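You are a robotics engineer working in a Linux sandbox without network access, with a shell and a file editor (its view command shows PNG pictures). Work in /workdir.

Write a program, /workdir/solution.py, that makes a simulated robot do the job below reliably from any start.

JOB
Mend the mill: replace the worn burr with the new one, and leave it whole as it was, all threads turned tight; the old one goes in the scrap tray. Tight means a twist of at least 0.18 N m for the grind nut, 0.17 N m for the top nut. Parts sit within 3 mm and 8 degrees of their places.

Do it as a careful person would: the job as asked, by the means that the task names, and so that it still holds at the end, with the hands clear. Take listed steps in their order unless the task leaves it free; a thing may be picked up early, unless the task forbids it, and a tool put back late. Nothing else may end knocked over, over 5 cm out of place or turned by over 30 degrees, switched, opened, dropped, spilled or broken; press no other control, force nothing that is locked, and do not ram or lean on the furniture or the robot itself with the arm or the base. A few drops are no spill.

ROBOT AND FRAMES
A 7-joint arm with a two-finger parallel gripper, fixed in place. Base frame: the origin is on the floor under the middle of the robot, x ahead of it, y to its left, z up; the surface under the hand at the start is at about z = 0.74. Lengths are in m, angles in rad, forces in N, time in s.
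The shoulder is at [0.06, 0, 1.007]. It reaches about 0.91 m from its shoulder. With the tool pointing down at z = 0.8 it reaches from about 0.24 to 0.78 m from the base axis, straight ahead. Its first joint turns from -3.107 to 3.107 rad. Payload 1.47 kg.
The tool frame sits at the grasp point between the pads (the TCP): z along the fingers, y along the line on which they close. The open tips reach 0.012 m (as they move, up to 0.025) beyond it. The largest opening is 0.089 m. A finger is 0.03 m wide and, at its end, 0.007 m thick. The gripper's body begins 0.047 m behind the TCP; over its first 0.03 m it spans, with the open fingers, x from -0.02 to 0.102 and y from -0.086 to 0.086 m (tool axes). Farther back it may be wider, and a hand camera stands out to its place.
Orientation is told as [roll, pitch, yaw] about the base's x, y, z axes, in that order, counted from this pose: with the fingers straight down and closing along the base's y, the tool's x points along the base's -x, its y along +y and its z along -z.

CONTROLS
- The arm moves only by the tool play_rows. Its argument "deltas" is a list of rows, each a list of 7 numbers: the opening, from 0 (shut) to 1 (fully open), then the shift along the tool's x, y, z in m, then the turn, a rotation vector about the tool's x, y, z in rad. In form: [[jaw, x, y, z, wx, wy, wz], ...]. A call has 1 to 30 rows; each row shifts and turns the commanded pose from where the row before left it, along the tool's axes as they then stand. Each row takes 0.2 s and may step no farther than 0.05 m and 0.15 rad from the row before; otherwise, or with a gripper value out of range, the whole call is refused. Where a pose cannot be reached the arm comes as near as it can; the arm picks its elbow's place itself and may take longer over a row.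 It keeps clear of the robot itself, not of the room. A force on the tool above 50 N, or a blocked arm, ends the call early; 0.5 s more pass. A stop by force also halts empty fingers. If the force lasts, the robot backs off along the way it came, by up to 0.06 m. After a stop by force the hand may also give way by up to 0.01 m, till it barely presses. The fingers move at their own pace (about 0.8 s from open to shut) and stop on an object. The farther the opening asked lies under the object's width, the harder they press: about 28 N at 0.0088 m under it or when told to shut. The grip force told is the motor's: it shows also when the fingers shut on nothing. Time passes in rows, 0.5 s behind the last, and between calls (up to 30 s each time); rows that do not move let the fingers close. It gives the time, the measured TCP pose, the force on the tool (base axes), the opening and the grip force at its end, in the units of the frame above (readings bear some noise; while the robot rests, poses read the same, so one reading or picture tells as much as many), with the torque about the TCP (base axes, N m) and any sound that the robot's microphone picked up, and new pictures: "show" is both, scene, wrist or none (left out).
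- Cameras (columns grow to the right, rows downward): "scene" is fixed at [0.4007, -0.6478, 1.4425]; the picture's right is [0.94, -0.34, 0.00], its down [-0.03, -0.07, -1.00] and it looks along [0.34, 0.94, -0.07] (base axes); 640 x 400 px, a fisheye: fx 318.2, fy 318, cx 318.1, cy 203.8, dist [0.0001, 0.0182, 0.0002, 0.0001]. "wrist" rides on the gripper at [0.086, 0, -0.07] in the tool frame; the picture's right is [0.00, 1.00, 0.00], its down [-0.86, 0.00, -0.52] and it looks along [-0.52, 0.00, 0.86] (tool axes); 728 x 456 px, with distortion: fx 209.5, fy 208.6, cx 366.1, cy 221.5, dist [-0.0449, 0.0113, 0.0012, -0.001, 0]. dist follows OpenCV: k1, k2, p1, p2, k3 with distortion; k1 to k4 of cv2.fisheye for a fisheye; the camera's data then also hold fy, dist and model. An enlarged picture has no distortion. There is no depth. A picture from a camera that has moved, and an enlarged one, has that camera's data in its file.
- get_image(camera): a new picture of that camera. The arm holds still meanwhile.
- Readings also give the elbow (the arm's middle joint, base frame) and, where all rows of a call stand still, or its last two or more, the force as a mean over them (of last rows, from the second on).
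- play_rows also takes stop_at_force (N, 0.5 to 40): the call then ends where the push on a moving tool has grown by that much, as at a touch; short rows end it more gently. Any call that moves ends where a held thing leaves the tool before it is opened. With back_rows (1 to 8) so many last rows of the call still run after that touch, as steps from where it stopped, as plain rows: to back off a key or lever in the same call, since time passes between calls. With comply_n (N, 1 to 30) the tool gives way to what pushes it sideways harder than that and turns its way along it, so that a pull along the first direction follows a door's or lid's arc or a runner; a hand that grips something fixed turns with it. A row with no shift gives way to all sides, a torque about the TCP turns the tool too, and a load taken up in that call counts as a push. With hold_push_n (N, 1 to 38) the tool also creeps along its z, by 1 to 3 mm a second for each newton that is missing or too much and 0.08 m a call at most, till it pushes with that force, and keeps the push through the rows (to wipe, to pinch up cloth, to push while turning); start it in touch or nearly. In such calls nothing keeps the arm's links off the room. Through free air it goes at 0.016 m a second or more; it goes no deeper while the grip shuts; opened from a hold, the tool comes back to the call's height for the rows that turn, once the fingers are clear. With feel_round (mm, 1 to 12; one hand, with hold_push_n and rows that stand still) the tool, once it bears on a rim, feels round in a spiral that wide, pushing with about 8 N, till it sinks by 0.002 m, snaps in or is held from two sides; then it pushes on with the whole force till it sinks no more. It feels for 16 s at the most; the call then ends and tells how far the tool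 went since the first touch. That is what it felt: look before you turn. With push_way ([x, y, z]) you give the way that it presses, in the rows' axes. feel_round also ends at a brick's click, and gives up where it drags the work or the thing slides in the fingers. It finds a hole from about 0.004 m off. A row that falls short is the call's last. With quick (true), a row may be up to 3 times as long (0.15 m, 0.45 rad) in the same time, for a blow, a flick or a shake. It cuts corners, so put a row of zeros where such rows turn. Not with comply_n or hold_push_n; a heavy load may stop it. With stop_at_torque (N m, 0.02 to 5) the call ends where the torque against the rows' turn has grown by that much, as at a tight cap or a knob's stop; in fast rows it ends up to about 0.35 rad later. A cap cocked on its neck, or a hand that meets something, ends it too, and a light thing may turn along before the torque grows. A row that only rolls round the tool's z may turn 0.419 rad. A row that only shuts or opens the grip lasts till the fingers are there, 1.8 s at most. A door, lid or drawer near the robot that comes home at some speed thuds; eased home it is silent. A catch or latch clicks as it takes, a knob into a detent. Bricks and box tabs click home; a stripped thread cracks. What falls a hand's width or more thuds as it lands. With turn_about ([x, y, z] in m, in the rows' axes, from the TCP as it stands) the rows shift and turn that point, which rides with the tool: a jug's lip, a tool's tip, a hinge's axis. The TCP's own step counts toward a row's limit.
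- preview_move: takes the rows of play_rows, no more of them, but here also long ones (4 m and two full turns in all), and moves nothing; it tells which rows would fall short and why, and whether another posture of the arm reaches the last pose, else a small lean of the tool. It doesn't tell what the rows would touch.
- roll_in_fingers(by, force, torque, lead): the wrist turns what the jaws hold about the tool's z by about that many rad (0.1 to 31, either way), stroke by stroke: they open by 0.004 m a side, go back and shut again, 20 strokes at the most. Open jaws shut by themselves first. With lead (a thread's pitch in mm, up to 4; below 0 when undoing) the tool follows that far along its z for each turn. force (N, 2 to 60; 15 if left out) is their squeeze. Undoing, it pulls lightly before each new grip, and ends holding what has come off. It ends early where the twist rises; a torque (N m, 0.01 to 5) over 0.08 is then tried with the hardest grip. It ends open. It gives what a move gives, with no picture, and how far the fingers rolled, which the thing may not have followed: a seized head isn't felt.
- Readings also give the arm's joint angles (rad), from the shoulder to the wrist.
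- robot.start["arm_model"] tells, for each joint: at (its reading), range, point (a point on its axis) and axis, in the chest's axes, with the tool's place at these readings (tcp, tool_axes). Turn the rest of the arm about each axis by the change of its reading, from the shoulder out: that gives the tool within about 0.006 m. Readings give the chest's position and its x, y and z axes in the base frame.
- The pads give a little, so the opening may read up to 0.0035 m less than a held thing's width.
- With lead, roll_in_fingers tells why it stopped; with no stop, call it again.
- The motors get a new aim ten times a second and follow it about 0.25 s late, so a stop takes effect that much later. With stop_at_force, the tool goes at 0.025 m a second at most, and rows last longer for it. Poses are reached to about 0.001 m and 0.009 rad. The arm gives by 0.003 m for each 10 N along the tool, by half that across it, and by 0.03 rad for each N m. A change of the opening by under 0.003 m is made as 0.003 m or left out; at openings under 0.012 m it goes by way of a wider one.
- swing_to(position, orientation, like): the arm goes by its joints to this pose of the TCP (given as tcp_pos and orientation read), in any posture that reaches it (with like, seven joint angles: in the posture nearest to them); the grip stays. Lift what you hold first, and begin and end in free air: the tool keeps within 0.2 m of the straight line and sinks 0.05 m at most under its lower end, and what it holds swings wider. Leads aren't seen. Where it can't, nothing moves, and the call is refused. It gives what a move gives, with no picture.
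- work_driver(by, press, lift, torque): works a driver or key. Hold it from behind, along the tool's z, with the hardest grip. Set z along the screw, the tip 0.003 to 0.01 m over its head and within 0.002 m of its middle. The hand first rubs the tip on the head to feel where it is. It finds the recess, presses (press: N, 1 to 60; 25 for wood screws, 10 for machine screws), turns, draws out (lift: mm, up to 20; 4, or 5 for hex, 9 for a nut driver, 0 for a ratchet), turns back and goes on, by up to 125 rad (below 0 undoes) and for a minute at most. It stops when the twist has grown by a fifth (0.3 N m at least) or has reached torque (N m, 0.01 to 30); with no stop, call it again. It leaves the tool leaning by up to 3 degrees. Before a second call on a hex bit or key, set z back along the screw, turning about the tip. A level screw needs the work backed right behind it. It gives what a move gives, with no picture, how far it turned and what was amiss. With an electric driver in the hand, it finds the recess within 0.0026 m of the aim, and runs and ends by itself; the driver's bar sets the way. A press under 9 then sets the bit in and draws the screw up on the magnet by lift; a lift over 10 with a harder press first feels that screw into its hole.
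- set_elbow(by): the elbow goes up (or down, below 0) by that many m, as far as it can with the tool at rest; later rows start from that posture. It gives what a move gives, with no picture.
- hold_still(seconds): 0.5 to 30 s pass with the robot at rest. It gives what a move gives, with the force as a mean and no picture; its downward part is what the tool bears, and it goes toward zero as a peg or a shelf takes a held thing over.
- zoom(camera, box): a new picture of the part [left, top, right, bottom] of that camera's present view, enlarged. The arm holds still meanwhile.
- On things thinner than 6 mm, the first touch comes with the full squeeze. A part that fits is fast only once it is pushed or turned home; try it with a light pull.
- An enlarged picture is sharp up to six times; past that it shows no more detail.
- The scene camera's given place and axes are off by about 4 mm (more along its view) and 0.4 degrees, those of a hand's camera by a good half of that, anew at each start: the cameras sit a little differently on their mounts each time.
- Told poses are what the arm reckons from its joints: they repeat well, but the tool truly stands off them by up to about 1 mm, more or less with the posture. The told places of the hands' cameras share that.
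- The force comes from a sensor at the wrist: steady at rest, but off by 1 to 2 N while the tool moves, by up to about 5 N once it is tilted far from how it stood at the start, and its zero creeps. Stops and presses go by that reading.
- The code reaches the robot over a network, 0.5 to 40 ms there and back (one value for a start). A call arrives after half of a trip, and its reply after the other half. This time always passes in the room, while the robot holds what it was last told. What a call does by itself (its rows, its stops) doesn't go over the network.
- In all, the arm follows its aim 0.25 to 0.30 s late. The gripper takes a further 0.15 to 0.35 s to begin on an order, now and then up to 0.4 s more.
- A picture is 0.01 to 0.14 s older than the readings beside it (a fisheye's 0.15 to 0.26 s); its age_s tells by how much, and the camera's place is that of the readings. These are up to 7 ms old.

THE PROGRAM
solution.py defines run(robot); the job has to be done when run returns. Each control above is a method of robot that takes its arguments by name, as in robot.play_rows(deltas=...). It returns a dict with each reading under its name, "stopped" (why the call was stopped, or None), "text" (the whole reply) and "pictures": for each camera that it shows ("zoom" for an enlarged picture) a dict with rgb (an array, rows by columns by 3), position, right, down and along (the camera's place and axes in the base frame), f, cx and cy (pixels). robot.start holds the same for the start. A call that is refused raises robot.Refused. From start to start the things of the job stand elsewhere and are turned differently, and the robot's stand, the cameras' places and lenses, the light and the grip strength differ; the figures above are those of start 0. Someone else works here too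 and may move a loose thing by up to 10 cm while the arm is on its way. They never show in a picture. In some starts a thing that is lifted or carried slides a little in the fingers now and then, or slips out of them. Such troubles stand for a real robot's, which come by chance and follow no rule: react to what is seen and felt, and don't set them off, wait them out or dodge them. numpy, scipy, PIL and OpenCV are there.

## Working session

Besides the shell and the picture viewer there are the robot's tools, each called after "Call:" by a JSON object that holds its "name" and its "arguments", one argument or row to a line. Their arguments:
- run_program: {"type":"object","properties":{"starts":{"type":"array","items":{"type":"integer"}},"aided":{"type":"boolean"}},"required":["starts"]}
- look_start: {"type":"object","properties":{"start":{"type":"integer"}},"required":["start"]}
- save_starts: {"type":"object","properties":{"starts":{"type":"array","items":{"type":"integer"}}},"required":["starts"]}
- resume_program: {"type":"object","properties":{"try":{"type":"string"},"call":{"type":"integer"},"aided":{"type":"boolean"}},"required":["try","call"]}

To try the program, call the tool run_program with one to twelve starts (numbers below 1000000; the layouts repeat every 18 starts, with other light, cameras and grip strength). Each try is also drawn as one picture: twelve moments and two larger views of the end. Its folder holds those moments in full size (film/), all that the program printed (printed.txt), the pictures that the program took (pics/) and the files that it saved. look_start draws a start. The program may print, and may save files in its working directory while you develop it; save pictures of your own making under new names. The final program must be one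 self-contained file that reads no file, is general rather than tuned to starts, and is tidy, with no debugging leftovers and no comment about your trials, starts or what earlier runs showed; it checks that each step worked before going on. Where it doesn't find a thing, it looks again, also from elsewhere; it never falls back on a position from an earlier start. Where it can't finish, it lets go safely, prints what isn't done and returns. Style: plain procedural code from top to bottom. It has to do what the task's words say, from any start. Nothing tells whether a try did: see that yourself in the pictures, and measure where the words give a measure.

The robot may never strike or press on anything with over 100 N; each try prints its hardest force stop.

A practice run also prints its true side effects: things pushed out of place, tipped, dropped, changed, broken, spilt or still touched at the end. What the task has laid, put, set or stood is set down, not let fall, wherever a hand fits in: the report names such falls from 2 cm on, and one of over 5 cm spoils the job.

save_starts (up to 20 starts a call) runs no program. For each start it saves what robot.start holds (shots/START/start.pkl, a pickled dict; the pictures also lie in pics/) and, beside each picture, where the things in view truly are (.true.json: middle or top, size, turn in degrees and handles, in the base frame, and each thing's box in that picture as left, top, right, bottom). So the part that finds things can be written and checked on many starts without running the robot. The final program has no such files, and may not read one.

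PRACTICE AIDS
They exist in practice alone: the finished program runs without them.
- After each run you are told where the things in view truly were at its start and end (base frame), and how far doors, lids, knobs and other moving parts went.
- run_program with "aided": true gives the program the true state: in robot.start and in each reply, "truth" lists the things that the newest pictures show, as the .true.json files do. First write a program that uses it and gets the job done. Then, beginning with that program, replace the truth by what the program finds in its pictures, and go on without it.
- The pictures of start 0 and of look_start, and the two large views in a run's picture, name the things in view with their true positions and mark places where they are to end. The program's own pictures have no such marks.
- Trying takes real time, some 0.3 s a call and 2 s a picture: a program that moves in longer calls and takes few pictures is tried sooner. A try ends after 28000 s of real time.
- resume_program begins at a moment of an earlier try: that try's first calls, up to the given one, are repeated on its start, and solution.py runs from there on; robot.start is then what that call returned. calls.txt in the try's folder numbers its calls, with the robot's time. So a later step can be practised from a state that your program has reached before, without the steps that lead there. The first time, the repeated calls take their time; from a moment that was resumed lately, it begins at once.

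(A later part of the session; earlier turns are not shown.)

```bash
cd /workdir; cat src/a_head.py src/b_see.py src/c_move.py
```

```text
"""Mend the coffee mill: strip its shaft, swap the burr and build the mill up again.

Everything is found with the wrist camera: roughly by its colours, then exactly by
its edges. Poses are 4 x 4 matrices in the base frame. The frame of a part has its
origin in the middle of its underside, on the axis of its hole, with z up.
"""
from types import SimpleNamespace

import cv2
import numpy as np
from numpy.linalg import inv, norm
from scipy.ndimage import gaussian_filter, gaussian_filter1d, map_coordinates
from scipy.optimize import least_squares
from scipy.spatial.transform import Rotation

TABLE = 0.74
RIM = TABLE + 0.125         # the hopper's rim
SHAFT_TOP = TABLE + 0.182
HOVER = TABLE + 0.29        # height of the empty hand between two places
CARRY = TABLE + 0.20        # height of a held part's underside between two places
SHOULDER = np.array([0.06, 0, 1.007])
REACH = 0.635               # of the wrist from the shoulder, with a margin
FULL_OPENING = 0.089
STROKE = 4.1                # the turn that the wrist gives a nut with one grip
DRAG = 0.15                 # how far the top nut drags the crank round as it is run down
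DOWN = np.diag([1.0, -1.0, -1.0, 1.0])

state = SimpleNamespace()


class Failed(Exception):
    """A step cannot be done."""


class Slipped(Exception):
    """The held part has left the fingers."""


# ---------------------------------------------------------------- geometry

def motion(shift=(0, 0, 0), turn=(0, 0, 0)):
    matrix = np.eye(4)
    matrix[:3, :3] = Rotation.from_rotvec(turn).as_matrix()
    matrix[:3, 3] = shift
    return matrix


def level(xy, z, yaw=0.0):
    return motion([xy[0], xy[1], z], [0, 0, yaw])


def raised(pose, by):
    return motion([0, 0, by]) @ pose


def turned(pose, turn, pivot):
    """The pose turned by a rotation vector about a point, both in the base frame."""
    return motion(pivot, turn) @ motion(-np.asarray(pivot)) @ pose


def transform(pose, points):
    return np.asarray(points) @ pose[:3, :3].T + pose[:3, 3]


def wrap(angle):
    return (angle + np.pi) % (2 * np.pi) - np.pi


def heading(angle):
    return np.array([np.cos(angle), np.sin(angle)])


def yaw_of(pose):
    return np.arctan2(pose[1, 0], pose[0, 0])


def xy_of(pose):
    return pose[:2, 3].copy()


def azimuth(xy):
    return np.arctan2(xy[1] - SHOULDER[1], xy[0] - SHOULDER[0])


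def ring(radius, z, count=16, x=0.0):
    """Points of a level circle, each followed by its outward normal."""
    angles = np.arange(count) * 2 * np.pi / count
    normals = np.stack([np.cos(angles), np.sin(angles), 0 * angles], axis=1)
    return np.hstack([normals * radius + [x, 0, z], normals])


def rails(x0, x1, y, z, count=12):
    """Points of two level lines along x, at +y and -y, with their outward normals."""
    return np.array([[x, side * y, z, 0, side, 0]
                     for side in (1, -1) for x in np.linspace(x0, x1, count)])


def ends(x, y, z, count=4):
    """Points of two level lines across x, at +x and -x, with their outward normals."""
    return rails(-y, y, x, z, count)[:, [1, 0, 2, 4, 3, 5]]


# ---------------------------------------------------------------- the things
# look: colours that points show (weight above 0) or do not show (below 0).
# edges: outlines for the exact fit. seat: height of the underside on the mill.
# hold: height of the TCP over the underside. thread: rise of a nut till it is free.

MILL_LOOK = [("light", 0.8, ring(0.053, 0, 48)), ("light", -0.8, ring(0.060, 0, 48)),
             ("grey", 0.2, ring(0.045, 0)), ("dark", 0.3, ring(0.068, -0.04, 24)),
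             ("wood", 0.4, ring(0.15, -0.125, 24)), ("brass", 0.2, ring(0.008, 0.04, 8))]
RIM_EDGES = ring(0.057, 0, 120)
PINS_LOOK = [("pale", 1, np.vstack([ring(0.001, 0.010, 4, x) for x in (-0.066, 0.066)])),
             ("dark", 1, np.vstack([ring(0.006, 0.006, 8, x) for x in (-0.066, 0.066)])),
             ("dark", 1, np.vstack([rails(x, 1.7 * x, 0.008, 0.006) for x in (-0.03, 0.03)]))]
PIN_EDGES = np.vstack([ring(0.003, 0.0095, 24, x) for x in (-0.066, 0.066)])
ARM_LOOK = [("brown", 1, ring(0.006, 0.026, 8, 0.086)), ("red", -1, ring(0.006, 0.026, 8, 0.086)),
            ("pale", 1, rails(0.025, 0.065, 0.003, 0.005))]
ARM_EDGES = rails(0.022, 0.068, 0.007, 0.005, 20)

TRAY = SimpleNamespace(
    name="scrap tray", symmetry=2, edges=None,
    look=[("red", 1, np.vstack([rails(-0.045, 0.045, 0.037, 0.008), ends(0.047, 0.03, 0.008, 8)])),
          ("red", -1, np.vstack([rails(-0.06, 0.06, 0.054, 0.008), ends(0.064, 0.05, 0.008, 8)]))])
TOP_NUT = SimpleNamespace(
    name="top nut", width=0.025, seat=TABLE + 0.171, hold=0.026, symmetry=0,
    pitch=0.001, thread=0.006, twist=0.17,
    look=[("brass", 1, np.vstack([ring(0.004, 0.010, 6), ring(0.009, 0.010)])),
          ("brass", -0.8, ring(0.017, 0.008)), ("grey", -0.4, ring(0.02, 0.004))],
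    edges=ring(0.009, 0.017, 72))
CRANK = SimpleNamespace(
    name="crank", width=0.022, seat=TABLE + 0.159, hold=0.0255, symmetry=1, thread=0,
    look=[("grey", 0.6, np.vstack([ring(0.008, 0.010, 12), rails(0.015, 0.065, 0.003, 0.005)])),
          ("brown", 0.4, ring(0.005, 0.024, 8, 0.086)),
          ("grey", -1, np.vstack([ring(0.017, 0.008)[3:-2], rails(0.025, 0.07, 0.013, 0.005)]))],
    edges=np.vstack([ring(0.011, 0.012, 48), ring(0.0037, 0.012, 24), ARM_EDGES]))
GRIND_NUT = SimpleNamespace(
    name="grind nut", width=0.036, seat=TABLE + 0.143, hold=0.0255, symmetry=0,
    pitch=0.0015, thread=0.009, twist=0.18,
    look=[("brass", 1, np.vstack([ring(0.010, 0.010), ring(0.015, 0.009)])),
          ("brass", -0.8, ring(0.024, 0.006)), ("grey", -0.4, ring(0.026, 0.004))],
    edges=np.vstack([ring(0.018, 0.012, 60), ring(0.00533, 0.012, 36)]))
BRIDGE = SimpleNamespace(
    name="bridge", width=0.022, seat=RIM, hold=0.0255, symmetry=2, thread=0,
    look=[("grey", 0.8, rails(-0.071, 0.071, 0.007, 0.005, 16)), ("dark", 0.2, ring(0.005, 0.016)),
          ("grey", -0.6, rails(-0.07, 0.07, 0.018, 0.004)), ("grey", -0.4, ends(0.081, 0.008, 0.004))],
    edges=np.vstack([ring(0.011, 0.018, 36), ring(0.0055, 0.018, 36), ends(0.075, 0.008, 0.005, 8),
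                     rails(0.022, 0.072, 0.011, 0.005), rails(-0.072, -0.03, 0.011, 0.005)]))
NEW_BURR = SimpleNamespace(
    name="new burr", width=0.021, seat=TABLE + 0.091, hold=0.049, symmetry=0, thread=0,
    look=[("grey", 0.7, ring(0.013, 0.004)), ("pale", 0.3, ring(0.008, 0.034, 8)),
          ("grey", -1, ring(0.025, 0.010))],
    edges=np.vstack([ring(0.0105, 0.034, 60), ring(0.00545, 0.034, 36)]))
WORN_BURR = SimpleNamespace(**{
    **vars(NEW_BURR), "name": "worn burr",
    "look": [("rust", 1, np.vstack([ring(0.013, 0.004), ring(0.008, 0.020, 8)])),
             ("rust", -1, ring(0.025, 0.010))]})
PARTS = [TOP_NUT, CRANK, GRIND_NUT, BRIDGE, WORN_BURR, NEW_BURR]


# ---------------------------------------------------------------- seeing

def view_of(picture):
    """A picture with its lens and the pose that is told for its camera."""
    camera = np.eye(4)
    camera[:3, :3] = Rotation.from_matrix(
        np.transpose([picture["right"], picture["down"], picture["along"]])).as_matrix()
    camera[:3, 3] = picture["position"]
    return SimpleNamespace(
        camera=camera, dist=picture.get("dist"), colours=None,
        focal=np.array([picture["f"], picture.get("fy", picture["f"])]),
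        centre=np.array([picture["cx"], picture["cy"]]),
        rgb=cv2.GaussianBlur(np.asarray(picture["rgb"], np.float32), (0, 0), 0.7))


def eye_of(view):
    """The camera's pose, corrected for the way it sits on its mount."""
    return view.camera @ state.mount


def project(view, points):
    """Pixels of points; those outside the lens's field land far off the picture."""
    local = transform(inv(eye_of(view)), points)
    x, y = (np.clip(local[..., k] / np.maximum(local[..., 2], 1e-4), -4, 4) for k in (0, 1))
    if view.dist is not None:
        k1, k2, p1, p2 = view.dist[:4]
        r2 = np.minimum(x * x + y * y, 6)
        gain = 1 + k1 * r2 + k2 * r2 * r2
        x, y = (x * gain + 2 * p1 * x * y + p2 * (r2 + 2 * x * x),
                y * gain + 2 * p2 * x * y + p1 * (r2 + 2 * y * y))
    return np.stack([x, y], axis=-1) * view.focal + view.centre


def sample(image, pixels, mode="constant"):
    return map_coordinates(image, [pixels[..., 1], pixels[..., 0]], order=1, mode=mode)


def ramp(values, low, high):
    return np.clip((values - low) / (high - low), 0, 1)


def colours(view):
    """Maps from 0 to 1 of the colours that matter, judged against the table's wood."""
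    if view.colours is None:
        red, green, blue = np.log(view.rgb + 12).transpose(2, 0, 1)
        tones = np.stack([green - red, blue - red, (red + green + blue) / 3])
        warm = (abs(tones[0] + 0.25) < 0.2) & (abs(tones[1] + 0.7) < 0.35) & (tones[2] > 3.8)
        wood = np.median(tones[:, warm] if warm.any() else tones.reshape(3, -1), axis=1)
        green, blue, light = tones - wood[:, None, None]
        grey = ramp(blue, 0.24, 0.36) * ramp(green, -0.05, 0.05)
        dark = grey * ramp(light, -0.35, -0.65)
        red = ramp(green, -0.32, -0.45)
        brown = ramp(green, -0.06, -0.14)
        brass = ramp(blue, -0.10, -0.28) * ramp(green, -0.3, -0.18)
        view.colours = dict(grey=grey, dark=dark, pale=grey - dark, red=red, brown=brown,
                            rust=brown - red, brass=brass, light=np.clip(light, -1.2, 0),
                            wood=1 - np.max([grey, brown, brass], axis=0))
    return view.colours


def match(views, look, around, z, half, yaws=(0.0,), cell=0.002):
    """Where within half of around a thing standing at height z looks most like look.

    Returns the pose and its score (about 1 for a full match), a mean over the views.
    """
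    margin = int(max(norm(points[:, :2], axis=1).max() for _, _, points in look) / cell) + 2
    size = 2 * int(half / cell) + 1
    axis = (np.arange(size + 2 * margin) - margin - size // 2) * cell
    x, y = np.meshgrid(around[0] + axis, around[1] + axis, indexing="ij")
    scores = np.zeros((len(yaws), size, size), np.float32)
    for colour, weight, points in look:
        for height in np.unique(points[:, 2]):
            plane = np.stack([x, y, np.full_like(x, z + height)], axis=-1)
            layer = np.mean([sample(colours(view)[colour], project(view, plane))
                             for view in views], axis=0) * weight / len(points)
            for score, yaw in zip(scores, yaws):
                shifts = transform(level((0, 0), 0, yaw), points[points[:, 2] == height, :3])
                for i, j in np.round(shifts[:, :2] / cell).astype(int) + margin:
                    score += layer[i:i + size, j:j + size]
    smooth = scores + gaussian_filter(scores, 2, mode=("wrap", "nearest", "nearest"))
    k, i, j = np.unravel_index(smooth.argmax(), scores.shape)
    return level(around + axis[[i + margin, j + margin]], z, yaws[k]), float(scores[k, i, j])


def find_edges(view, points, normals, reach, darkening):
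    """The strongest edge within reach of each point along its normal, and its contrast.

    With darkening, only edges count that get darker along the normal.
    """
    offsets = np.linspace(-reach, reach, 33)
    pixels = project(view, points[:, None] + normals[:, None] * offsets[:, None])
    profile = np.stack([sample(view.rgb[..., k], pixels, "nearest") for k in range(3)], axis=-1)
    slope = gaussian_filter1d(profile, 1.5, axis=1, order=1, mode="nearest")
    slope = -slope.sum(axis=-1) if darkening else norm(slope, axis=-1)
    peak = np.clip(slope.argmax(axis=1), 1, 31)
    rows = np.arange(len(points))
    before, top, after = (slope[rows, peak + k] for k in (-1, 0, 1))
    fraction = np.clip(0.5 * (before - after) / np.minimum(before - 2 * top + after, -1e-6), -1, 1)
    step = profile[rows, np.minimum(peak + 6, 32)] - profile[rows, np.maximum(peak - 6, 0)]
    contrast = norm(step, axis=1) / (norm(profile[rows, peak], axis=1) + 30)
    seen = ((pixels > 1) & (pixels < np.array(view.rgb.shape[1::-1]) - 2)).all(axis=(1, 2))
    found = points + normals * (offsets[peak] + fraction * reach / 16)[:, None]
    return found, contrast * seen * (abs(peak - 16) < 15)


def fit(view, edges, start, slack, reach=0.003, darkening=False):
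    """Move a pose from start till its edges lie on those of the picture.

    slack is how far it may well be off: three shifts and three turns in its own axes.
    Returns the pose and the share of the edges that the picture bears out.
    """
    eye = eye_of(view)[:3, 3]
    pixel = norm(start[:3, 3] - eye) / view.focal[0]
    change = np.zeros(6)

    def moved(change):
        return start @ motion(*np.split(change * slack, 2))

    def misfit(change):
        return (planes * (transform(moved(change), edges[:, :3]) - eye)).sum(axis=1)

    def residuals(change):
        return np.concatenate([weights * np.arcsinh(misfit(change) / scale), change])

    for width in (reach, reach / 2, reach / 4, reach / 4):
        width = max(width, 4 * pixel)
        pose = moved(change)
        normals = edges[:, 3:] @ pose[:3, :3].T
        found, contrast = find_edges(view, transform(pose, edges[:, :3]), normals, width, darkening)
        planes = np.cross(found - eye, np.cross(pose[:3, 2], normals))
        planes /= norm(planes, axis=1, keepdims=True)
        scale = width / 10
        weights = ramp(contrast, 0.02, 0.1)
        for _ in range(4):
            change = least_squares(residuals, change, method="lm", max_nfev=20).x
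            weights = ramp(contrast, 0.02, 0.1) / np.hypot(1, (misfit(change) / scale / 2) ** 2)
    close = abs(misfit(change)) < max(0.00015, 0.7 * pixel)
    return moved(change), float(np.mean(close & (contrast > 0.04)))


def best_fit(view, edges, starts, slack):
    return max((fit(view, edges, start, slack) for start in starts), key=lambda found: found[1])


def look():
    """A whole picture from the wrist. Where it shows bare table is kept in mind."""
    view = view_of(state.robot.get_image(camera="wrist")["pictures"]["wrist"])
    state.surveys.append(SimpleNamespace(**{
        **vars(view), "rgb": None, "colours": {"wood": colours(view)["wood"]}}))
    return view


def zoom(pose, edges, margin):
    """An enlarged picture, with the arm at rest, of edges that are expected at pose."""
    note(state.robot.hold_still(seconds=0.5))
    lens = SimpleNamespace(**{**vars(state.lens), "camera": measured() @ state.lens.camera})
    points = transform(pose, edges[:, :3])
    pixels = project(lens, points[:, None] + ring(margin, 0, 8)[:, :3]).reshape(-1, 2)
    size = np.array(lens.rgb.shape[1::-1])
    low, high = np.clip(pixels.min(axis=0), 0, size), np.clip(pixels.max(axis=0), 0, size)
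    half = np.maximum((high - low) / 2, 38)
    middle = np.clip((low + high) / 2, half, size - half)
    box = [int(value) for value in (*(middle - half), *(middle + half))]
    return view_of(state.robot.zoom(camera="wrist", box=box)["pictures"]["zoom"])


def bare(points, views):
    """For each point, whether some view sees the bare table through it."""
    return np.any([sample(colours(view)["wood"], project(view, points)) > 0.5
                   for view in views], axis=0)


# ---------------------------------------------------------------- moving
# The hand's yaw is the way its camera side faces. state.aim is the commanded pose,
# state.held the part in the fingers and state.grip that part's pose in the hand.

def measured():
    pose = motion(state.reading["tcp_pos"])
    pose[:3, :3] = Rotation.from_euler("xyz", state.reading["orientation"]).as_matrix()
    return pose @ motion(turn=[0, np.pi, 0])


def note(reading):
    """Keep the robot's newest reading, and notice if the held part is gone."""
    state.reading = reading
    part = state.held
    if part and state.opening == 0 and reading["finger_gap"] < 0.012:
        state.aim = measured()
        part.pose = state.aim @ state.grip
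        let_go()
        raise Slipped(f"the {part.name} slipped out of the fingers")


def lean_and_yaw(hand):
    """The hand's lean from straight down, as a rotation vector, and its yaw."""
    axis = np.cross([0, 0, -1], hand[:3, 2])
    lean = axis / max(norm(axis), 1e-9) * np.arctan2(norm(axis), -hand[2, 2])
    return lean, yaw_of(motion(turn=-lean) @ hand)


def stretch(hand):
    """How far the arm has to reach from its shoulder for this pose."""
    wrist = hand[:3, 3] - 0.247 * hand[:3, 2] - SHOULDER
    return np.hypot(wrist @ hand[:3, 2], norm(np.cross(wrist, hand[:3, 2])) - 0.076)


def outward(xy, angle):
    """The rotation vector that swings the fingers away from the robot."""
    return angle * np.array([np.sin(azimuth(xy)), -np.cos(azimuth(xy)), 0])


def within_reach(hand, pivot):
    """The pose, leant outward about pivot as far as the arm needs to get there."""
    for angle in np.arange(0, 0.8, 0.02):
        leant = turned(hand, outward(pivot, angle), pivot)
        if stretch(leant) < REACH:
            break
    return leant


def play(poses, openings, **stops):
    """Go through the poses, one row each. Returns whether the call was cut short."""
    rows, aim = [], state.aim
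    for pose, opening in zip(poses, np.broadcast_to(openings, len(poses))):
        step = inv(aim) @ pose
        # The robot takes rows to four decimals; what is left over goes into the next row.
        row = np.round([*step[:3, 3], *Rotation.from_matrix(step[:3, :3]).as_rotvec()], 4)
        aim = aim @ motion(row[:3], row[3:])
        rows.append([float(opening / FULL_OPENING), *row.tolist()])
        state.opening = opening
    note(state.robot.play_rows(deltas=rows, **stops))
    stopped = bool(state.reading["stopped"])
    if stopped and "stop_at_force" in stops:
        way = aim[:3, 3] - state.aim[:3, 3]
        share = (measured() - state.aim)[:3, 3] @ way / max(way @ way, 1e-12)
        aim = motion(share * way) @ state.aim
    elif stopped:
        aim = measured()
    if norm((aim - measured())[:3, 3]) > 0.006:
        aim, stopped = measured(), True
    state.aim = aim
    return stopped


def move(target, opening=None, step=0.04, **stops):
    """Go straight to target, turning the way the wrist allows. Returns whether it stopped short."""
    start = state.aim
    (lean0, yaw0), (lean1, yaw1) = lean_and_yaw(start), lean_and_yaw(target)
    wrist = state.reading["joint angles"][6] + wrap(azimuth(xy_of(target)) - azimuth(xy_of(start)))
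    turn = wrap(yaw1 - yaw0)
    if abs(turn) > 0.3:
        turn = wrist - wrap(wrist - turn)
    shift = (target - start)[:3, 3]
    count = int(max(norm(shift) / step, np.hypot(turn, norm(lean1 - lean0)) / 0.14)) + 1
    poses = [motion(start[:3, 3] + share * shift, lean0 + share * (lean1 - lean0))
             @ motion(turn=[0, 0, yaw0 + share * turn]) @ DOWN
             for share in np.arange(1, count + 1) / count]
    opening = state.opening if opening is None else opening
    return any(play(poses[k:k + 30], opening, **stops) for k in range(0, count, 30))


def swing(hand):
    """Take this pose with the elbow up and the wrist unwound. Returns whether that was allowed."""
    bearing = azimuth(xy_of(hand))
    angles = Rotation.from_matrix((hand @ motion(turn=[0, np.pi, 0]))[:3, :3]).as_euler("xyz")
    like = [bearing, 0, 0, 1.5, 0, 1.5, wrap(bearing - lean_and_yaw(hand)[1])]
    try:
        note(state.robot.swing_to(position=hand[:3, 3].tolist(), orientation=angles.tolist(),
                                  like=[float(angle) for angle in like]))
    except state.robot.Refused:
        return False
    state.aim = measured() if state.reading["stopped"] else hand
    return not state.reading["stopped"]


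def fly(hand, opening=None):
    """Rise to the height of this pose, then go across to it; gently with a part in the hand."""
    step = 0.02 if state.held else 0.04
    rise = hand[2, 3] - state.aim[2, 3]
    if rise > 0.005:
        above = raised(state.aim, rise)
        move(within_reach(above, above[:3, 3]), step=step)
    move(within_reach(hand, hand[:3, 3]), opening, step)
    if state.reading["stopped"]:
        raise Failed("the arm was stopped on its way")


def hover(xy, yaw, opening=FULL_OPENING, height=HOVER):
    """Bring the empty hand high over a place."""
    fly(level(xy, height, yaw) @ DOWN, opening)
    swing(state.aim)


def carry(xy, yaw):
    """Bring the held part upright over a place, clear above the mill."""
    fly(level(xy, CARRY, yaw) @ inv(state.grip))


def rolls(start, angle, sink=0.0, step=0.41):
    """Poses that roll the hand about its own axis, clockwise as seen from above."""
    count = int(abs(angle) / step - 1e-6) + 1
    return [start @ motion([0, 0, sink * k / count], [0, 0, angle * k / count])
            for k in range(1, count + 1)]


def let_go():
    """Open the fingers a little and draw them back from the held part."""
    part, state.held = state.held, None
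    play([state.aim], part.width + 0.014)
    move(state.aim @ motion([0, 0, -0.045]), step=0.02)
```

```bash
cd /workdir; cat src/d_job.py
```

```text
# ---------------------------------------------------------------- finding the mill

def on_axis(z, yaw):
    return level(xy_of(state.mill), z, yaw)


def off_axis(pose):
    return norm(xy_of(pose) - xy_of(state.mill))


def wrist_yaw(wrist):
    """The hand's yaw over the mill with the wrist joint at this angle."""
    return azimuth(xy_of(state.mill)) - wrist


def fit_rim(view, start, reach=0.004):
    return fit(view, RIM_EDGES, start, [0.005, 0.005, 0.005, 1e-4, 1e-4, 1e-6], reach, True)


def find_mill():
    """Look over the table, further and further to the sides, till the hopper shows."""
    ahead = azimuth(xy_of(state.aim))
    for side in (0, 0.7, -0.7, 1.4, -1.4, 2.1, -2.1):
        way = heading(ahead + side)
        spot = SHOULDER[:2] + 0.45 * way
        lookout = level(spot, TABLE + 0.43, ahead + side) @ DOWN
        if not swing(turned(lookout, outward(spot, 0.35), lookout[:3, 3])):
            continue
        guess, score = match([look()], MILL_LOOK, spot + 0.1 * way, RIM, 0.5, cell=0.003)
        if score > 0.8:
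            rim, support = fit_rim(zoom(guess, RIM_EDGES, 0.02), guess, 0.006)
            if support > 0.45:
                state.mill = level(xy_of(rim), RIM)
                return True
    return False


def calibrate(sightings):
    """Find how the camera sits on its mount: the rim is at one place from every side."""
    def mount(values):
        return motion(values[2:5] * 0.003, values[5:] * 0.004)

    def misfit(values):
        rim = [*(xy_of(state.mill) + values[:2] * 0.001), RIM]
        return np.concatenate([(transform(camera @ mount(values), seen) - rim) / 0.0003
                               for camera, seen in sightings] + [values[2:]])

    solution = least_squares(misfit, np.zeros(8))
    if len(sightings) < 3 or abs(solution.fun[:-6]).max() > 5:
        return False
    state.mount = mount(solution.x)
    state.mill = level(xy_of(state.mill) + solution.x[:2] * 0.001, RIM)
    return True


def study_mill():
    """See the mill and the table round it from four sides. Returns whether all was clear."""
    wide, close, sightings = [], [], []
    for wrist in (-2.3, -0.77, 0.77, 2.3):
        hover(xy_of(state.mill), wrist_yaw(wrist))
        wide.append(look())
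        guess, _ = match(wide[-1:], MILL_LOOK, xy_of(state.mill), RIM, 0.13)
        close.append(zoom(guess, RIM_EDGES, 0.04))
        rim, support = fit_rim(close[-1], guess)
        if support > 0.5:
            sightings.append((close[-1].camera, transform(inv(eye_of(close[-1])), rim[:3, 3])))
            state.mill = level(xy_of(rim), RIM)
    if not calibrate(sightings) or not measure_mill_yaw(close, np.arange(0, np.pi, 0.01)):
        return False
    state.crank_angle = crank_angle(close)
    if state.crank_angle is None:
        return False
    for part in PARTS:
        part.pose = home_of(part)
    for thing in (TRAY, NEW_BURR):
        thing.pose, _ = match(wide, thing.look, xy_of(state.mill), TABLE, 0.45,
                              yaws_of(thing)[::4], 0.003)
    return True


def home_of(part):
    """The pose of a part on the whole mill."""
    return on_axis(part.seat, yaw_of(state.mill) + (state.crank_angle if part is CRANK else 0))


def measure_mill_yaw(views, yaws):
    """Update the mill's yaw from the two pins that carry the bridge, if they show."""
    rough, score = match(views, PINS_LOOK, xy_of(state.mill), RIM, 0, yaws, 0.0007)
    if score > 1.3:
        slack = [0.002, 0.002, 0.002, 1e-4, 1e-4, 0.03]
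        fits = [fit(view, np.vstack([RIM_EDGES, PIN_EDGES]), rough, slack, 0.002, True)[0]
                for view in views]
        state.mill = state.mill @ motion(turn=[0, 0, np.median(
            [yaw_of(inv(state.mill) @ pose) for pose in fits])])
    return score > 1.3


def mill_in_place():
    """Measure the mill from where the hand is. If it has moved, follow it and return False."""
    rim, support = fit_rim(zoom(state.mill, RIM_EDGES, 0.02), state.mill)
    if support > 0.3 and off_axis(rim) < 0.003:
        state.mill = level(xy_of(rim), RIM, yaw_of(state.mill))
        return True
    before = state.mill
    for side in (1.2, -1.2):
        go_over(xy_of(state.mill), wrist_yaw(side / 3))
        guess, _ = match([look()], MILL_LOOK, xy_of(state.mill), RIM, 0.13)
        view = zoom(guess, RIM_EDGES, 0.02)
        rim, support = fit_rim(view, guess)
        if support > 0.3:
            state.mill = level(xy_of(rim), RIM, yaw_of(state.mill))
            measure_mill_yaw([view], yaw_of(state.mill) + np.arange(-0.8, 0.8, 0.01))
    for part in PARTS:
        if norm(xy_of(part.pose) - xy_of(before)) < 0.01:
            part.pose = state.mill @ inv(before) @ part.pose
    return False


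def crank_angle(views):
    """The angle from the mill's x axis to the arm of the crank on its shaft, or None."""
    rough, score = match(views, ARM_LOOK, xy_of(state.mill), CRANK.seat, 0,
                         np.arange(0, 2 * np.pi, 0.02), 0.001)
    slack = [0.0005, 0.0005, 0.001, 1e-4, 0.01, 0.1]
    pose, support = max((fit(view, ARM_EDGES, rough, slack, 0.004) for view in views),
                        key=lambda found: found[1])
    return yaw_of(inv(state.mill) @ pose) if score > 1.0 and support > 0.4 else None


# ---------------------------------------------------------------- finding loose things

def go_over(xy, yaw, height=HOVER):
    """Bring the hand high over a place, whether it holds something or not."""
    if state.held:
        fly(level(xy, height, yaw) @ DOWN)
    else:
        hover(xy, yaw, height=height)


def yaws_of(thing):
    return np.arange(0, 2 * np.pi / thing.symmetry, 0.07) if thing.symmetry else [0.0]


def sight(part, starts, slack):
    """The exact pose of a part that is near one of the starts, or None."""
    pose, support = best_fit(zoom(starts[0], part.edges, 0.014), part.edges, starts,
                             [*slack, 0.1 if part.symmetry else 1e-6])
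    return pose if support > 0.45 else None


def sight_lying(part, expected):
    starts = [expected @ motion([x, y, 0]) for x in (0, -0.003, 0.003) for y in (0, -0.003, 0.003)]
    return sight(part, starts, [0.005, 0.005, 0.001, 0.005, 0.01])


def sight_on_shaft(part):
    """The pose of a part that is threaded on the shaft, at whatever height, or None."""
    turns = (0, -0.07, 0.07, -0.14, 0.14, -0.21, 0.21) if part.symmetry else (0,)
    starts = [on_axis(part.seat + rise, yaw_of(part.pose) + turn)
              for turn in turns for rise in (0, 0.005, 0.01)]
    pose = sight(part, starts, [0.0005, 0.0005, 0.004, 0.01, 0.03])
    return pose if pose is not None and off_axis(pose) < 0.004 else None


def sight_on_table(thing, spot):
    """The pose of a thing that stands upright on the table near spot, or None."""
    pose, score = match([look()], thing.look, spot, TABLE, 0.17, yaws_of(thing))
    if score < 0.6:
        return None
    if thing.symmetry == 2 and abs(yaw_of(inv(thing.pose) @ pose)) > np.pi / 2:
        pose = pose @ motion(turn=[0, 0, np.pi])
    return pose if thing is TRAY else sight_lying(thing, pose)


def search_shaft(part):
    """Look for a part on the shaft, from one side after another. Returns whether it is there."""
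    for side in (0, 0.8, -0.8):
        hover(xy_of(state.mill), shaft_yaw(part) + side, part.width + 0.014)
        mill_in_place()
        pose = sight_on_shaft(part)
        if pose is not None:
            part.pose = pose
            return True
    return False


def search_table(thing):
    """Find a thing on the table: first where it is thought to be, then round about."""
    last = xy_of(thing.pose)
    lookouts = [(last, side, HOVER) for side in (0, 1.6, -1.6)] + [
        (last + distance * heading(angle), 0, HOVER + 0.06)
        for distance in (0.2, 0.4) for angle in np.arange(6) * np.pi / 3]
    for spot, side, height in lookouts:
        distance = norm(spot - SHOULDER[:2])
        if not 0.2 < distance < 0.9:
            continue
        go_over(SHOULDER[:2] + np.clip(distance, 0.3, 0.68) * heading(azimuth(spot)),
                azimuth(spot) + side, height)
        pose = sight_on_table(thing, spot)
        if pose is not None:
            thing.pose = pose
            return
    raise Failed(f"the {thing.name} was not found")


def free_spot(part):
    """A bare place within easy reach, near the mill but well clear of everything."""
    axis = np.arange(-0.6, 0.6, 0.01)
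    spots = np.stack(np.meshgrid(axis, axis), axis=-1) + xy_of(state.mill)
    free = bare(np.dstack([spots, np.full(spots.shape[:2], TABLE)]), state.surveys)
    room = cv2.distanceTransform(free.astype(np.uint8), cv2.DIST_L2, 5) * 0.01
    for other in PARTS + [TRAY]:
        if other is not part:
            for point in transform(other.pose, other.look[0][2][:, :3]):
                room = np.minimum(room, norm(spots - point[:2], axis=-1))
    from_mill = norm(spots - xy_of(state.mill), axis=-1)
    from_robot = norm(spots - SHOULDER[:2], axis=-1)
    merit = np.minimum(room, 0.13) - 0.1 * from_mill
    merit[(from_mill < 0.24) | (from_robot < 0.3) | (from_robot > 0.6)] = -1
    best = np.unravel_index(merit.argmax(), merit.shape)
    if room[best] < 0.06:
        raise Failed(f"there is no room on the table for the {part.name}")
    return spots[best]


# ---------------------------------------------------------------- picking up and setting down

def grip_of(part, turn=0.0, pitch=0.0):
    """The part's pose in the hand for a grip from above, pitched about the closing line."""
    return (motion([0, 0, 0.02], [0, pitch, 0])
            @ motion([0, 0, part.hold - 0.02 + 0.012 * abs(np.sin(pitch))])
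            @ DOWN @ motion(turn=[0, 0, turn]))


def measure_grip():
    """Update how the held part sits in the fingers, where it may have slid."""
    slides = [(0, 0), (0, 0.004), (0, -0.004), (0, 0.008), (0.005, 0), (-0.005, 0)]
    starts = [state.aim @ motion([x, 0, z]) @ state.grip for x, z in slides]
    pose = sight(state.held, starts, [0.004, 0.004, 0.004, 0.02, 0.02])
    if pose is not None:
        state.grip = inv(measured()) @ pose
        state.held.pose = pose
    return pose is not None


def close_on(part, grip):
    """Shut the fingers. Returns whether they hold the part; if not, they draw back."""
    play([state.aim], 0)
    state.held, state.grip = part, grip
    if abs(state.reading["finger_gap"] - part.width) < 0.003 and measure_grip():
        return True
    let_go()
    return False


def hand_points(margin):
    """Points on the hand's body, in the tool frame, moved outward by margin."""
    x0, x1, y = -0.04 - margin, 0.102 + margin, 0.086 + margin
    outline = [[x, side * y] for x in np.linspace(x0 + 0.02, x1, 7) for side in (1, -1)]
    outline += [[x, side] for x in (x0, x1) for side in np.linspace(-0.7 * y, 0.7 * y, 7)]
    return np.array([[*point, z] for point in outline for z in (margin / 2 - 0.047, -0.08)])


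def allowed(hand):
    """Whether the arm reaches this pose with the hand's body clear of the table."""
    return stretch(hand) < REACH and transform(hand, hand_points(0))[:, 2].min() > TABLE + 0.012


def standing(part):
    return level(xy_of(part.pose), TABLE, yaw_of(part.pose))


def choose_grip(part):
    """Of the grips in reach of a part on the table, the one that leaves the hand most room."""
    turns = (0, np.pi) if part.symmetry else np.arange(24) * np.pi / 12
    choices = [(turn, pitch) for turn in turns for pitch in np.arange(-12, 13) * 0.05
               if allowed(standing(part) @ inv(grip_of(part, turn, pitch)))]
    if not choices:
        raise Failed(f"the {part.name} is out of reach")
    least = min(abs(pitch) for _, pitch in choices)
    grips = [grip_of(part, turn, pitch) for turn, pitch in choices if abs(pitch) < 1.5 * least + 0.01]
    hands = [standing(part) @ inv(grip) for grip in grips]
    body = np.vstack([hand_points(margin) for margin in (-0.03, -0.015, 0, 0.015)])
    fingers = np.array([[x, side * (part.width / 2 + y), 0.02]
                        for x in (-0.012, 0, 0.012) for y in (0.012, 0.02) for side in (1, -1)])
    room = (bare(np.array([transform(hand, body) for hand in hands]), state.surveys).mean(axis=1)
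            + 0.5 * bare(np.array([transform(hand, fingers) for hand in hands]),
                         state.surveys[-1:]).mean(axis=1))
    winding = np.array([abs(wrap(azimuth(xy_of(hand)) - yaw_of(hand))) for hand in hands])
    return grips[(room - 0.01 * winding).argmax()]


def pick_up(part):
    """Take a part from the table, watching it till the fingers are round it.

    Returns whether it is held, and upright in the hand.
    """
    grip = choose_grip(part)
    hand = standing(part) @ inv(grip)
    hover(xy_of(hand), lean_and_yaw(hand)[1], part.width + 0.02)
    above = raised(hand, 0.045)
    if move(within_reach(raised(above, 0.08), above[:3, 3])) or move(above):
        return False
    seen = sight_lying(part, part.pose)
    if seen is None:
        return False
    part.pose = seen
    hand = standing(part) @ inv(grip)
    move(raised(hand, 0.04))
    move(hand, step=0.005, stop_at_force=5)
    if state.aim[2, 3] > hand[2, 3] + 0.003 or sight_lying(part, part.pose) is None:
        move(above, step=0.02)
        return False
    if not close_on(part, grip):
        return False
    move(raised(state.aim, 0.04), step=0.012)
    if grip[2, 2] > -0.9999:
        park(part)
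    return state.held is part


def set_down(xy, z):
    """Carry the held part to a place, lower it till it touches, and let go."""
    part = state.held
    yaw = yaw_of(state.aim @ state.grip)
    if not part.symmetry:
        yaw += azimuth(xy) - lean_and_yaw(state.aim)[1]
    carry(xy, yaw)
    measure_grip()
    hand = within_reach(level(xy, z, yaw) @ inv(state.grip), [*xy, z])
    move(within_reach(raised(hand, 0.1), hand[:3, 3] + [0, 0, 0.1]), step=0.02)
    move(raised(hand, 0.03), step=0.02)
    move(raised(hand, -0.015), step=0.004, stop_at_force=3)
    part.pose = measured() @ state.grip
    let_go()


def park(part):
    """Set the held part down on a free spot of the table."""
    set_down(free_spot(part), TABLE)
    return True


def scrap(burr):
    """Stand the held burr in the scrap tray. Returns whether it is seen there afterwards."""
    search_table(TRAY)
    set_down(xy_of(TRAY.pose), TABLE + 0.004)
    search_table(TRAY)
    pose, score = match([look()], burr.look, xy_of(TRAY.pose), TABLE + 0.004, 0.025)
    return score > 0.35


# ---------------------------------------------------------------- taking parts off the shaft

def shaft_yaw(part):
    """The hand's yaw for taking a part off the shaft."""
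    if part.thread:
        return wrist_yaw(STROKE / 2)
    if part is CRANK:
        return yaw_of(part.pose)
    return min((yaw_of(part.pose), yaw_of(part.pose) + np.pi),
               key=lambda yaw: abs(wrap(wrist_yaw(0) - yaw)))


def grip_on_shaft(part):
    """Come down round a part on the shaft and grip it. Returns whether it is held."""
    yaw = shaft_yaw(part)
    z = part.seat if part.pose[2, 3] < part.seat + 0.004 else part.pose[2, 3]
    grip = grip_of(part, yaw_of(part.pose) - yaw if part.symmetry else 0)
    high = max(SHAFT_TOP + 0.04, z + part.hold + 0.03)
    fly(on_axis(high, yaw) @ DOWN, part.width + 0.014)
    if not mill_in_place():
        return False
    state.idle = state.reading
    move(on_axis(high, yaw) @ DOWN)
    move(on_axis(z + part.hold, yaw) @ DOWN, step=0.005, stop_at_force=5)
    return state.aim[2, 3] < z + part.hold + 0.002 and close_on(part, grip)


def regrip(nut, wrist):
    """Open, turn the wrist back to this angle and grip the nut anew."""
    turn = wrist - wrap(wrist_yaw(0) - yaw_of(state.aim))
    height = np.clip(nut.pose[2, 3], nut.seat, nut.seat + nut.thread + 0.002)
    play([state.aim], nut.width + 0.011)
    move(on_axis(height + nut.hold, yaw_of(state.aim)) @ DOWN)
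    state.idle = state.reading
    poses = rolls(state.aim, turn)
    play(poses + poses[-1:], [state.opening] * len(poses) + [0])
    state.grip = grip_of(nut)


def comes_free():
    """Pull lightly, bit by bit; if the held nut resists, go back."""
    start = state.aim
    for rise in (0.002, 0.0035, 0.005):
        play([raised(start, rise)] * 3, 0)
        if state.reading["force"][2] < state.idle["force"][2] - 2.5:
            play([start], 0)
            return False
    return True


def unscrew(nut):
    """Turn the held nut up its thread. Returns whether it has come free."""
    for _ in range(20):
        play(rolls(state.aim, -STROKE, -nut.pitch * STROKE / (2 * np.pi)), 0)
        seen = measure_grip()
        if (not seen or nut.pose[2, 3] > nut.seat + nut.thread - 0.0015) and comes_free():
            return True
        regrip(nut, STROKE / 2)
    return False


def lift_off():
    """Draw the held part up over the shaft's tip. Returns whether it came."""
    for _ in range(3):
        rise = SHAFT_TOP + 0.012 - (state.aim @ state.grip)[2, 3]
        if not move(raised(state.aim, max(rise, 0.002)), step=0.005, stop_at_force=5):
            return True
    return False


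def take_off(part):
    """Take the uppermost part off the shaft. Returns whether it is held and clear."""
    if not grip_on_shaft(part):
        return False
    if (not part.thread or unscrew(part)) and lift_off():
        return True
    let_go()
    return False


def fetch(part):
    """Get a part into the fingers, from the shaft or from the table."""
    for _ in range(6):
        if off_axis(part.pose) < 0.05 and search_shaft(part):
            held = take_off(part)
        else:
            search_table(part)
            held = pick_up(part)
        if held:
            return
    raise Failed(f"the {part.name} could not be taken")


# ---------------------------------------------------------------- putting parts on the shaft

def put_on(part):
    """Lower the held part over the shaft, down to its seat or to the start of its thread.

    Returns whether it got there.
    """
    landing = part.seat + part.thread
    for _ in range(6):
        if part.symmetry:
            yaw = yaw_of(home_of(part)) + (DRAG if part is CRANK else 0)
        else:
            hand_yaw = wrist_yaw(-STROKE / 2 if part.thread else 0)
            yaw = hand_yaw + yaw_of(DOWN @ state.grip)
        carry(xy_of(state.mill), yaw)
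        if not mill_in_place() or not measure_grip():
            continue
        move(on_axis(SHAFT_TOP + 0.004, yaw) @ inv(state.grip))
        for _ in range(4):
            before = state.aim[2, 3]
            move(on_axis(landing - 0.005, yaw) @ inv(state.grip),
                 step=0.003 if part.thread else 0.005, stop_at_force=4)
            arrived = (measured() @ state.grip)[2, 3] < landing + 0.002
            if arrived or before - state.aim[2, 3] < 0.001:
                break
        if arrived and measure_grip() and abs(part.pose[2, 3] - landing) < 0.0025:
            return True
        lift_off()
    return False


def tighten(nut):
    """Turn on in small steps till the twist is well over what is asked. Returns whether it is."""
    regrip(nut, -1.6)
    twists = []
    while len(twists) < 30 and max(twists, default=0) < nut.twist + 0.12:
        play(rolls(state.aim, 0.1), 0)
        twists.append(state.reading["torque"][2] - state.idle["torque"][2])
    return max(twists) > nut.twist + 0.05


def start_thread(nut):
    """Press the held nut lightly and turn it about the shaft, however it sits in the fingers."""
    start, lead = raised(state.aim, -0.0015), nut.pitch * STROKE / (2 * np.pi)
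    play([raised(turned(start, [0, 0, -STROKE * share], state.mill[:3, 3]), -lead * share)
          for share in np.linspace(0, 1, 30)], 0, stop_at_torque=0.15)
    measure_grip()


def run_down(nut):
    """Screw the held nut down to its seat. Returns whether it is tight there."""
    for _ in range(20):
        left = nut.pose[2, 3] - nut.seat
        sink = nut.pitch * STROKE / (2 * np.pi) + (0.001 if left > nut.thread - 0.001 else 0)
        regrip(nut, -STROKE / 2)
        stopped = play(rolls(state.aim, STROKE, sink, 0.41 if left > 0.002 else 0.2), 0,
                       stop_at_torque=0.12)
        measure_grip()
        if stopped and nut.pose[2, 3] < nut.seat + 0.0015 and tighten(nut):
            return True
    return False


def seated(part):
    """Look whether a part sits on the mill where it belongs."""
    if not search_shaft(part):
        return False
    error = inv(home_of(part)) @ part.pose
    return norm(error[:3, 3]) < 0.004 and (part is not BRIDGE or abs(yaw_of(error)) < 0.1)


def refit(part):
    """Fit the held part to the mill. Returns whether it sits as it should."""
    if not put_on(part):
        park(part)
        return False
    tight = True
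    if part.thread:
        start_thread(part)
        tight = run_down(part)
    let_go()
    return tight and seated(part)


def crank_error():
    """How far the crank is turned from the way it pointed at first."""
    for side in (0, 0.5, -0.5, 1.0):
        hover(xy_of(state.mill), yaw_of(home_of(CRANK)) + side)
        if mill_in_place():
            angle = crank_angle([zoom(state.mill, RIM_EDGES, 0.05)])
            if angle is not None:
                return wrap(angle - state.crank_angle)
    raise Failed("the crank is not seen on the mill")


def grip_top_nut():
    if not any(search_shaft(TOP_NUT) and grip_on_shaft(TOP_NUT) for _ in range(4)):
        raise Failed("the top nut could not be gripped")


def point_crank():
    """If the top nut has left the crank askew, slacken it, nudge the crank and tighten again."""
    ahead = DRAG / 3
    for attempt in range(4):
        error = crank_error()
        if abs(error) < 0.07:
            return
        ahead -= error if attempt else 0
        grip_top_nut()
        play(rolls(state.aim, -STROKE, -TOP_NUT.pitch * STROKE / (2 * np.pi)), 0)
        let_go()
        angles = yaw_of(home_of(CRANK)) + np.linspace(crank_error(), ahead, 12)
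        poses = [on_axis(CRANK.seat + 0.022, angle) @ motion([0.047, 0, 0]) @ DOWN for angle in angles]
        move(raised(poses[0], 0.05), 0.035)
        if not move(poses[0], step=0.005, stop_at_force=5):
            play(poses[:1], 0.0155)
            play(poses, 0.0155)
            play(poses[-1:], 0.035)
        grip_top_nut()
        tight = run_down(TOP_NUT)
        let_go()
        if not tight:
            raise Failed("the top nut does not get tight")
    raise Failed("the crank does not stay the way it pointed")


# ---------------------------------------------------------------- the job

def handle(part, step):
    """Fetch a part and do a step with it, over again if it slips or the step goes wrong."""
    for _ in range(5):
        try:
            fetch(part)
            if step(part):
                return
        except Slipped as slip:
            print(f"{slip}; looking for it")
    raise Failed(f"the {part.name} does not stay where it is put")


def withdraw():
    """Leave nothing in the fingers and take the hand up, clear of everything."""
    try:
        if state.held and off_axis(state.aim) < 0.01 and state.aim[2, 3] < CARRY:
            let_go()
        elif state.held:
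            park(state.held)
        fly(raised(state.aim, max(HOVER - state.aim[2, 3], 0)), FULL_OPENING)
    except (Failed, Slipped, state.robot.Refused) as trouble:
        print(f"the hand could not withdraw: {trouble}")


def run(robot):
    state.robot, state.reading = robot, robot.start
    state.aim, state.opening, state.held = measured(), FULL_OPENING, None
    state.mount, state.surveys = np.eye(4), []
    state.lens = view_of(robot.start["pictures"]["wrist"])
    state.lens.camera = inv(measured()) @ state.lens.camera
    steps = [(TOP_NUT, park), (CRANK, park), (GRIND_NUT, park), (BRIDGE, park), (WORN_BURR, scrap),
             (NEW_BURR, refit), (BRIDGE, refit), (GRIND_NUT, refit), (CRANK, refit), (TOP_NUT, refit)]
    try:
        if not any(find_mill() and study_mill() for _ in range(3)):
            raise Failed("the mill was not found")
        search_table(NEW_BURR)
        while steps:
            handle(*steps[0])
            steps.pop(0)
        point_crank()
        print("The mill is mended.")
    except (Failed, Slipped, robot.Refused) as trouble:
        print(f"Stopped: {trouble}.")
        for part, step in steps:
            print(f"Not done: {step.__name__} the {part.name}")
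    withdraw()
```

```bash
cd /workdir; cat dev/tq.py; cat dev/cr.py; ls runs | tail -30; cat src/z_dev.py; cat src/build.sh
```

```text
import sys,re,numpy as np
for s in sys.argv[2:]:
    print('==',s); cur=[]
    for l in open(f'/workdir/runs/{sys.argv[1]}_start{s}/moves.txt'):
        if 'tighten_' in l and ' n1 ' in l and float(re.search(r'gap([\d.]+)',l)[1])<(0.03 if 'top' in l else 0.04):
            T=eval(re.search(r' T(\[.*?\])',l)[1]); g=float(re.search(r'gap([\d.]+)',l)[1]); cur.append(f'{T[2]*100:.0f}'+('' if g>0.0243 else "'")); name=l.split()[2]
        elif cur: print(name[8:],' '.join(cur)); cur=[]
import sys,glob,pickle,numpy as np,os
for s in sys.argv[2:]:
    on=False;o=[];last=None
    for f in sorted(glob.glob(f'/workdir/runs/{sys.argv[1]}_start{s}/v*.pkl')):
        if 'start_thread_top' in f: on=True
        if 'jobend' in f: break
        if not on: continue
        r=pickle.load(open(f,'rb')); T={t['name']:t for t in r['truth'] or []}
        if 'mill crank' in T and 'top nut' in T:
            x=f"{T['top nut']['yaw']:.0f}:{T['mill crank']['yaw']:.0f}/{T['mill crank']['tilt']}"
            if x!=last: o.append(x)
            last=x
    print(s,' '.join(o))
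017_start2
017_start3
017_start4
017_start5
017_start6
017_start7
017_start8
018_start0
019_start0
019_start1
019_start2
019_start3
020_start1
020_start10
020_start11
020_start12
020_start15
020_start16
020_start4
020_start5
020_start6
020_start7
020_start8
020_start9
021_start0
021_start2
021_start3
021_start4
021_start5
021_start6


# ======== development harness (not part of the final program)
import pickle, time, functools
_D=SimpleNamespace(n=0,depth=0,T={},calls=0,tag='')
def _f(x):
    if isinstance(x,SimpleNamespace): return getattr(x,'name','view')
    if isinstance(x,np.ndarray) and x.shape==(4,4):
        up=x if x[2,2]>0 else x@DOWN
        return f'<{x[0,3]:.4f},{x[1,3]:.4f},{x[2,3]:.4f} y{np.degrees(yaw_of(up)):.1f} t{np.degrees(np.arccos(min(1,up[2,2]))):.1f}>'
    if isinstance(x,np.ndarray): return str(np.round(x,4).tolist()) if x.size<5 else '..'
    if isinstance(x,tuple): return '('+','.join(_f(y) for y in x)+')'
    if isinstance(x,list): return '..'
    if isinstance(x,(float,np.floating)): return f'{x:.4g}'
    return getattr(x,'__name__',str(x))
def _log(*a):
    with open('log.txt','a') as f: print(f"{state.reading['time']:6.1f} c{_D.calls:<4d}"+' '*_D.depth,*a,file=f)
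def _truth(name):
    t=_D.T.get({'crank':'mill crank','bridge':'bearing bridge','scrap tray':'mill scrap','mill':'hand coffee mill'}.get(name,name))
    if not t: return ''
    c=np.array(t.get('centre',t.get('top')))
    if name=='crank': c[:2]-=0.044*heading(np.radians(t['yaw']))
    return f" truth {np.round(c[:2],4).tolist()} z{t.get('foot_top_z',[0])[0]} y{t['yaw']} t{t.get('tilt')} (v{t['n']})"
def _wrap(name,quiet):
    fn=globals()[name]
    @functools.wraps(fn)
    def g(*a,**k):
        args=','.join(_f(x) for x in a)
        if not quiet: _log('>',name,args); _D.tag=name+'_'+(getattr(a[0],'name','').replace(' ','') if a else '')
        _D.depth+=1; _D.sup=[]
        try: r=fn(*a,**k)
        except Exception as e:
            _D.depth-=1; _log('!',name,repr(e)); raise
        _D.depth-=1
        if quiet:
            extra=''
            if name=='sight': extra=f' sup {max(_D.sup):.2f} v{_D.n}'+_truth(a[0].name); args=a[0].name
            if name=='mill_in_place': extra=f' {_f(state.mill)} sup {np.round(_D.sup,2)} v{_D.n}'+_truth('mill')
            if name=='measure_mill_yaw': extra=' '+_f(state.mill)
            if name=='measure_grip': extra=' grip '+_f(inv(grip_of(a[0]))@state.grip if False else state.grip)
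            if name=='match': args=a[1][0][0]+f' v{_D.n}'
            if name=='crank_angle': extra=f' deg {np.degrees((r or 0)+yaw_of(state.mill)):.1f} sup {np.round(_D.sup,2)} v{_D.n}'+_truth('crank')
            if name=='calibrate': extra=f' {state.mount[:3,3].round(4)} {Rotation.from_matrix(state.mount[:3,:3]).as_rotvec().round(4)}'
            if name=='comes_free': extra=f" F {state.reading['force']}"
            _log('=',name,args,'->',_f(r)+extra)
        elif r is False: _log('<',name,'FALSE')
        return r
    globals()[name]=g
_fit=fit
def fit(*a,**k):
    r=_fit(*a,**k); _D.sup.append(r[1]); return r
class _Robot:
    def __init__(s,r): s.r=r; s.start=r.start; s.Refused=r.Refused
    def __getattr__(s,name):
        def call(**k):
            try: r=getattr(s.r,name)(**k)
            except s.r.Refused as e: _log('REFUSED',name,str(e)[:200]); raise
            _D.calls+=1
            for key,c in (r.get('pictures') or {}).items():
                _D.n+=1; c=dict(c); c['png']=cv2.imencode('.png',c.pop('rgb')[...,::-1])[1].tobytes()
                for t in r.get('truth') or []: _D.T[t['name']]={**t,'n':_D.n}
                pickle.dump(dict(tag=_D.tag,cam=c,truth=r.get('truth'),p=state.reading['tcp_pos'],o=state.reading['orientation'],gap=state.reading['finger_gap'],mount=state.mount,mill=getattr(state,'mill',None)),open(f'v{_D.n:03d}_{_D.tag}.pkl','wb'))
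            if 'tcp_pos' in r and name!='hold_still':
                heard=[l for l in r['text'].split('\n') if 'heard' in l or 'reach' in l]
                opts={a:b for a,b in k.items() if a.startswith('stop')}
                with open('moves.txt','a') as f: print(f"{r['time']:6.1f} c{_D.calls} {_D.tag} {name} n{len(k.get('deltas',[]))} {opts} p{r['tcp_pos']} o{r['orientation']} F{r['force']} T{r['torque']} gap{r['finger_gap']} q{r['joint angles']} {(r['stopped'] or '')[:60]} {heard}",file=f)
                if heard or (r['stopped'] and not opts): _log('NOTE',r['stopped'],heard,r['tcp_pos'])
            return r
        return call
for _n in _LOUD.split(): _wrap(_n,False)
for _n in _QUIET.split(): _wrap(_n,True)
_run=run
def run(robot):
    state.reading=robot.start
    try: (globals().get('_experiment') or _run)(_Robot(robot)); _D.tag='end'; look()
    except Exception as e:
        import traceback; _log(traceback.format_exc()); print('EXC',repr(e))
        try:
            state.robot.hold_still(seconds=2); state.held=None
            move(raised(state.aim,max(0,HOVER-state.aim[2,3])),FULL_OPENING); _D.tag='end'; look()
        except Exception as e: pass
    _log('END',*[n+_truth(n) for n in ('mill','crank','top nut','grind nut','bridge','new burr','worn burr','scrap tray')])
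#!/bin/bash
cd /workdir/src
cat a_head.py b_see.py c_move.py d_job.py > ../solution.py
if [ "$1" != final ]; then cat names.py z_dev.py $1 >> ../solution.py; fi
python -m py_compile ../solution.py && echo built $(wc -l < ../solution.py)
```

```bash
cd /workdir; ls runs/020_start1 | head -20; tail -30 runs/020_start1/printed.txt; ls runs/020_start1 | wc -l; tail -5 runs/020_start1/moves.txt | cut -c1-600
```

```text
calls.txt
film
film.png
log.txt
moves.txt
pics
printed.txt
solution.py
v001_find_mill_.pkl
v002_find_mill_.pkl
v003_study_mill_.pkl
v004_study_mill_.pkl
v005_study_mill_.pkl
v006_study_mill_.pkl
v007_study_mill_.pkl
v008_study_mill_.pkl
v009_study_mill_.pkl
v010_study_mill_.pkl
v011_search_table_newburr.pkl
v012_search_table_newburr.pkl
the grind nut slipped out of the fingers; looking for it
Stopped: the crank does not stay the way it pointed.
the top nut slipped out of the fingers; looking for it
235
1525.4 c1206 grip_on_shaft_grindnut play_rows n1 {} p[0.6351, 0.0316, 0.9084] o[0.004, 0.0, 1.783] F[-2.3, -0.9, 1.9] T[0.08, 0.11, -0.02] gap0.0347 q[-0.024, 0.407, 0.094, 1.676, -0.044, 1.063, 1.44]  []
1526.2 c1207 grip_on_shaft_grindnut play_rows n1 {} p[0.635, 0.0316, 0.9085] o[0.004, 0.001, 1.864] F[-0.7, -0.7, 0.1] T[0.15, -0.26, 0.0] gap0.0347 q[-0.033, 0.407, 0.105, 1.676, -0.049, 1.063, 1.365]  []
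1527.0 c1208 grip_on_shaft_grindnut play_rows n1 {} p[0.635, 0.0316, 0.9085] o[0.002, 0.0, 1.944] F[0.4, -0.5, 0.3] T[0.09, 0.24, -0.02] gap0.0347 q[-0.042, 0.407, 0.115, 1.677, -0.054, 1.063, 1.288]  []
1528.1 c1209 grip_on_shaft_grindnut play_rows n1 {} p[0.635, 0.0315, 0.9085] o[0.004, 0.0, 1.944] F[-0.1, -0.4, 0.2] T[0.1, -0.01, 0.01] gap0.0503 q[-0.042, 0.408, 0.115, 1.676, -0.052, 1.063, 1.288]  []
1529.3 c1210 grip_on_shaft_grindnut play_rows n3 {} p[0.6351, 0.0318, 0.9529] o[0.004, 0.0, 1.944] F[-0.5, -0.7, 0.0] T[0.15, -0.06, 0.01] gap0.0503 q[-0.04, 0.372, 0.113, 1.597, -0.045, 1.176, 1.283]  []
```

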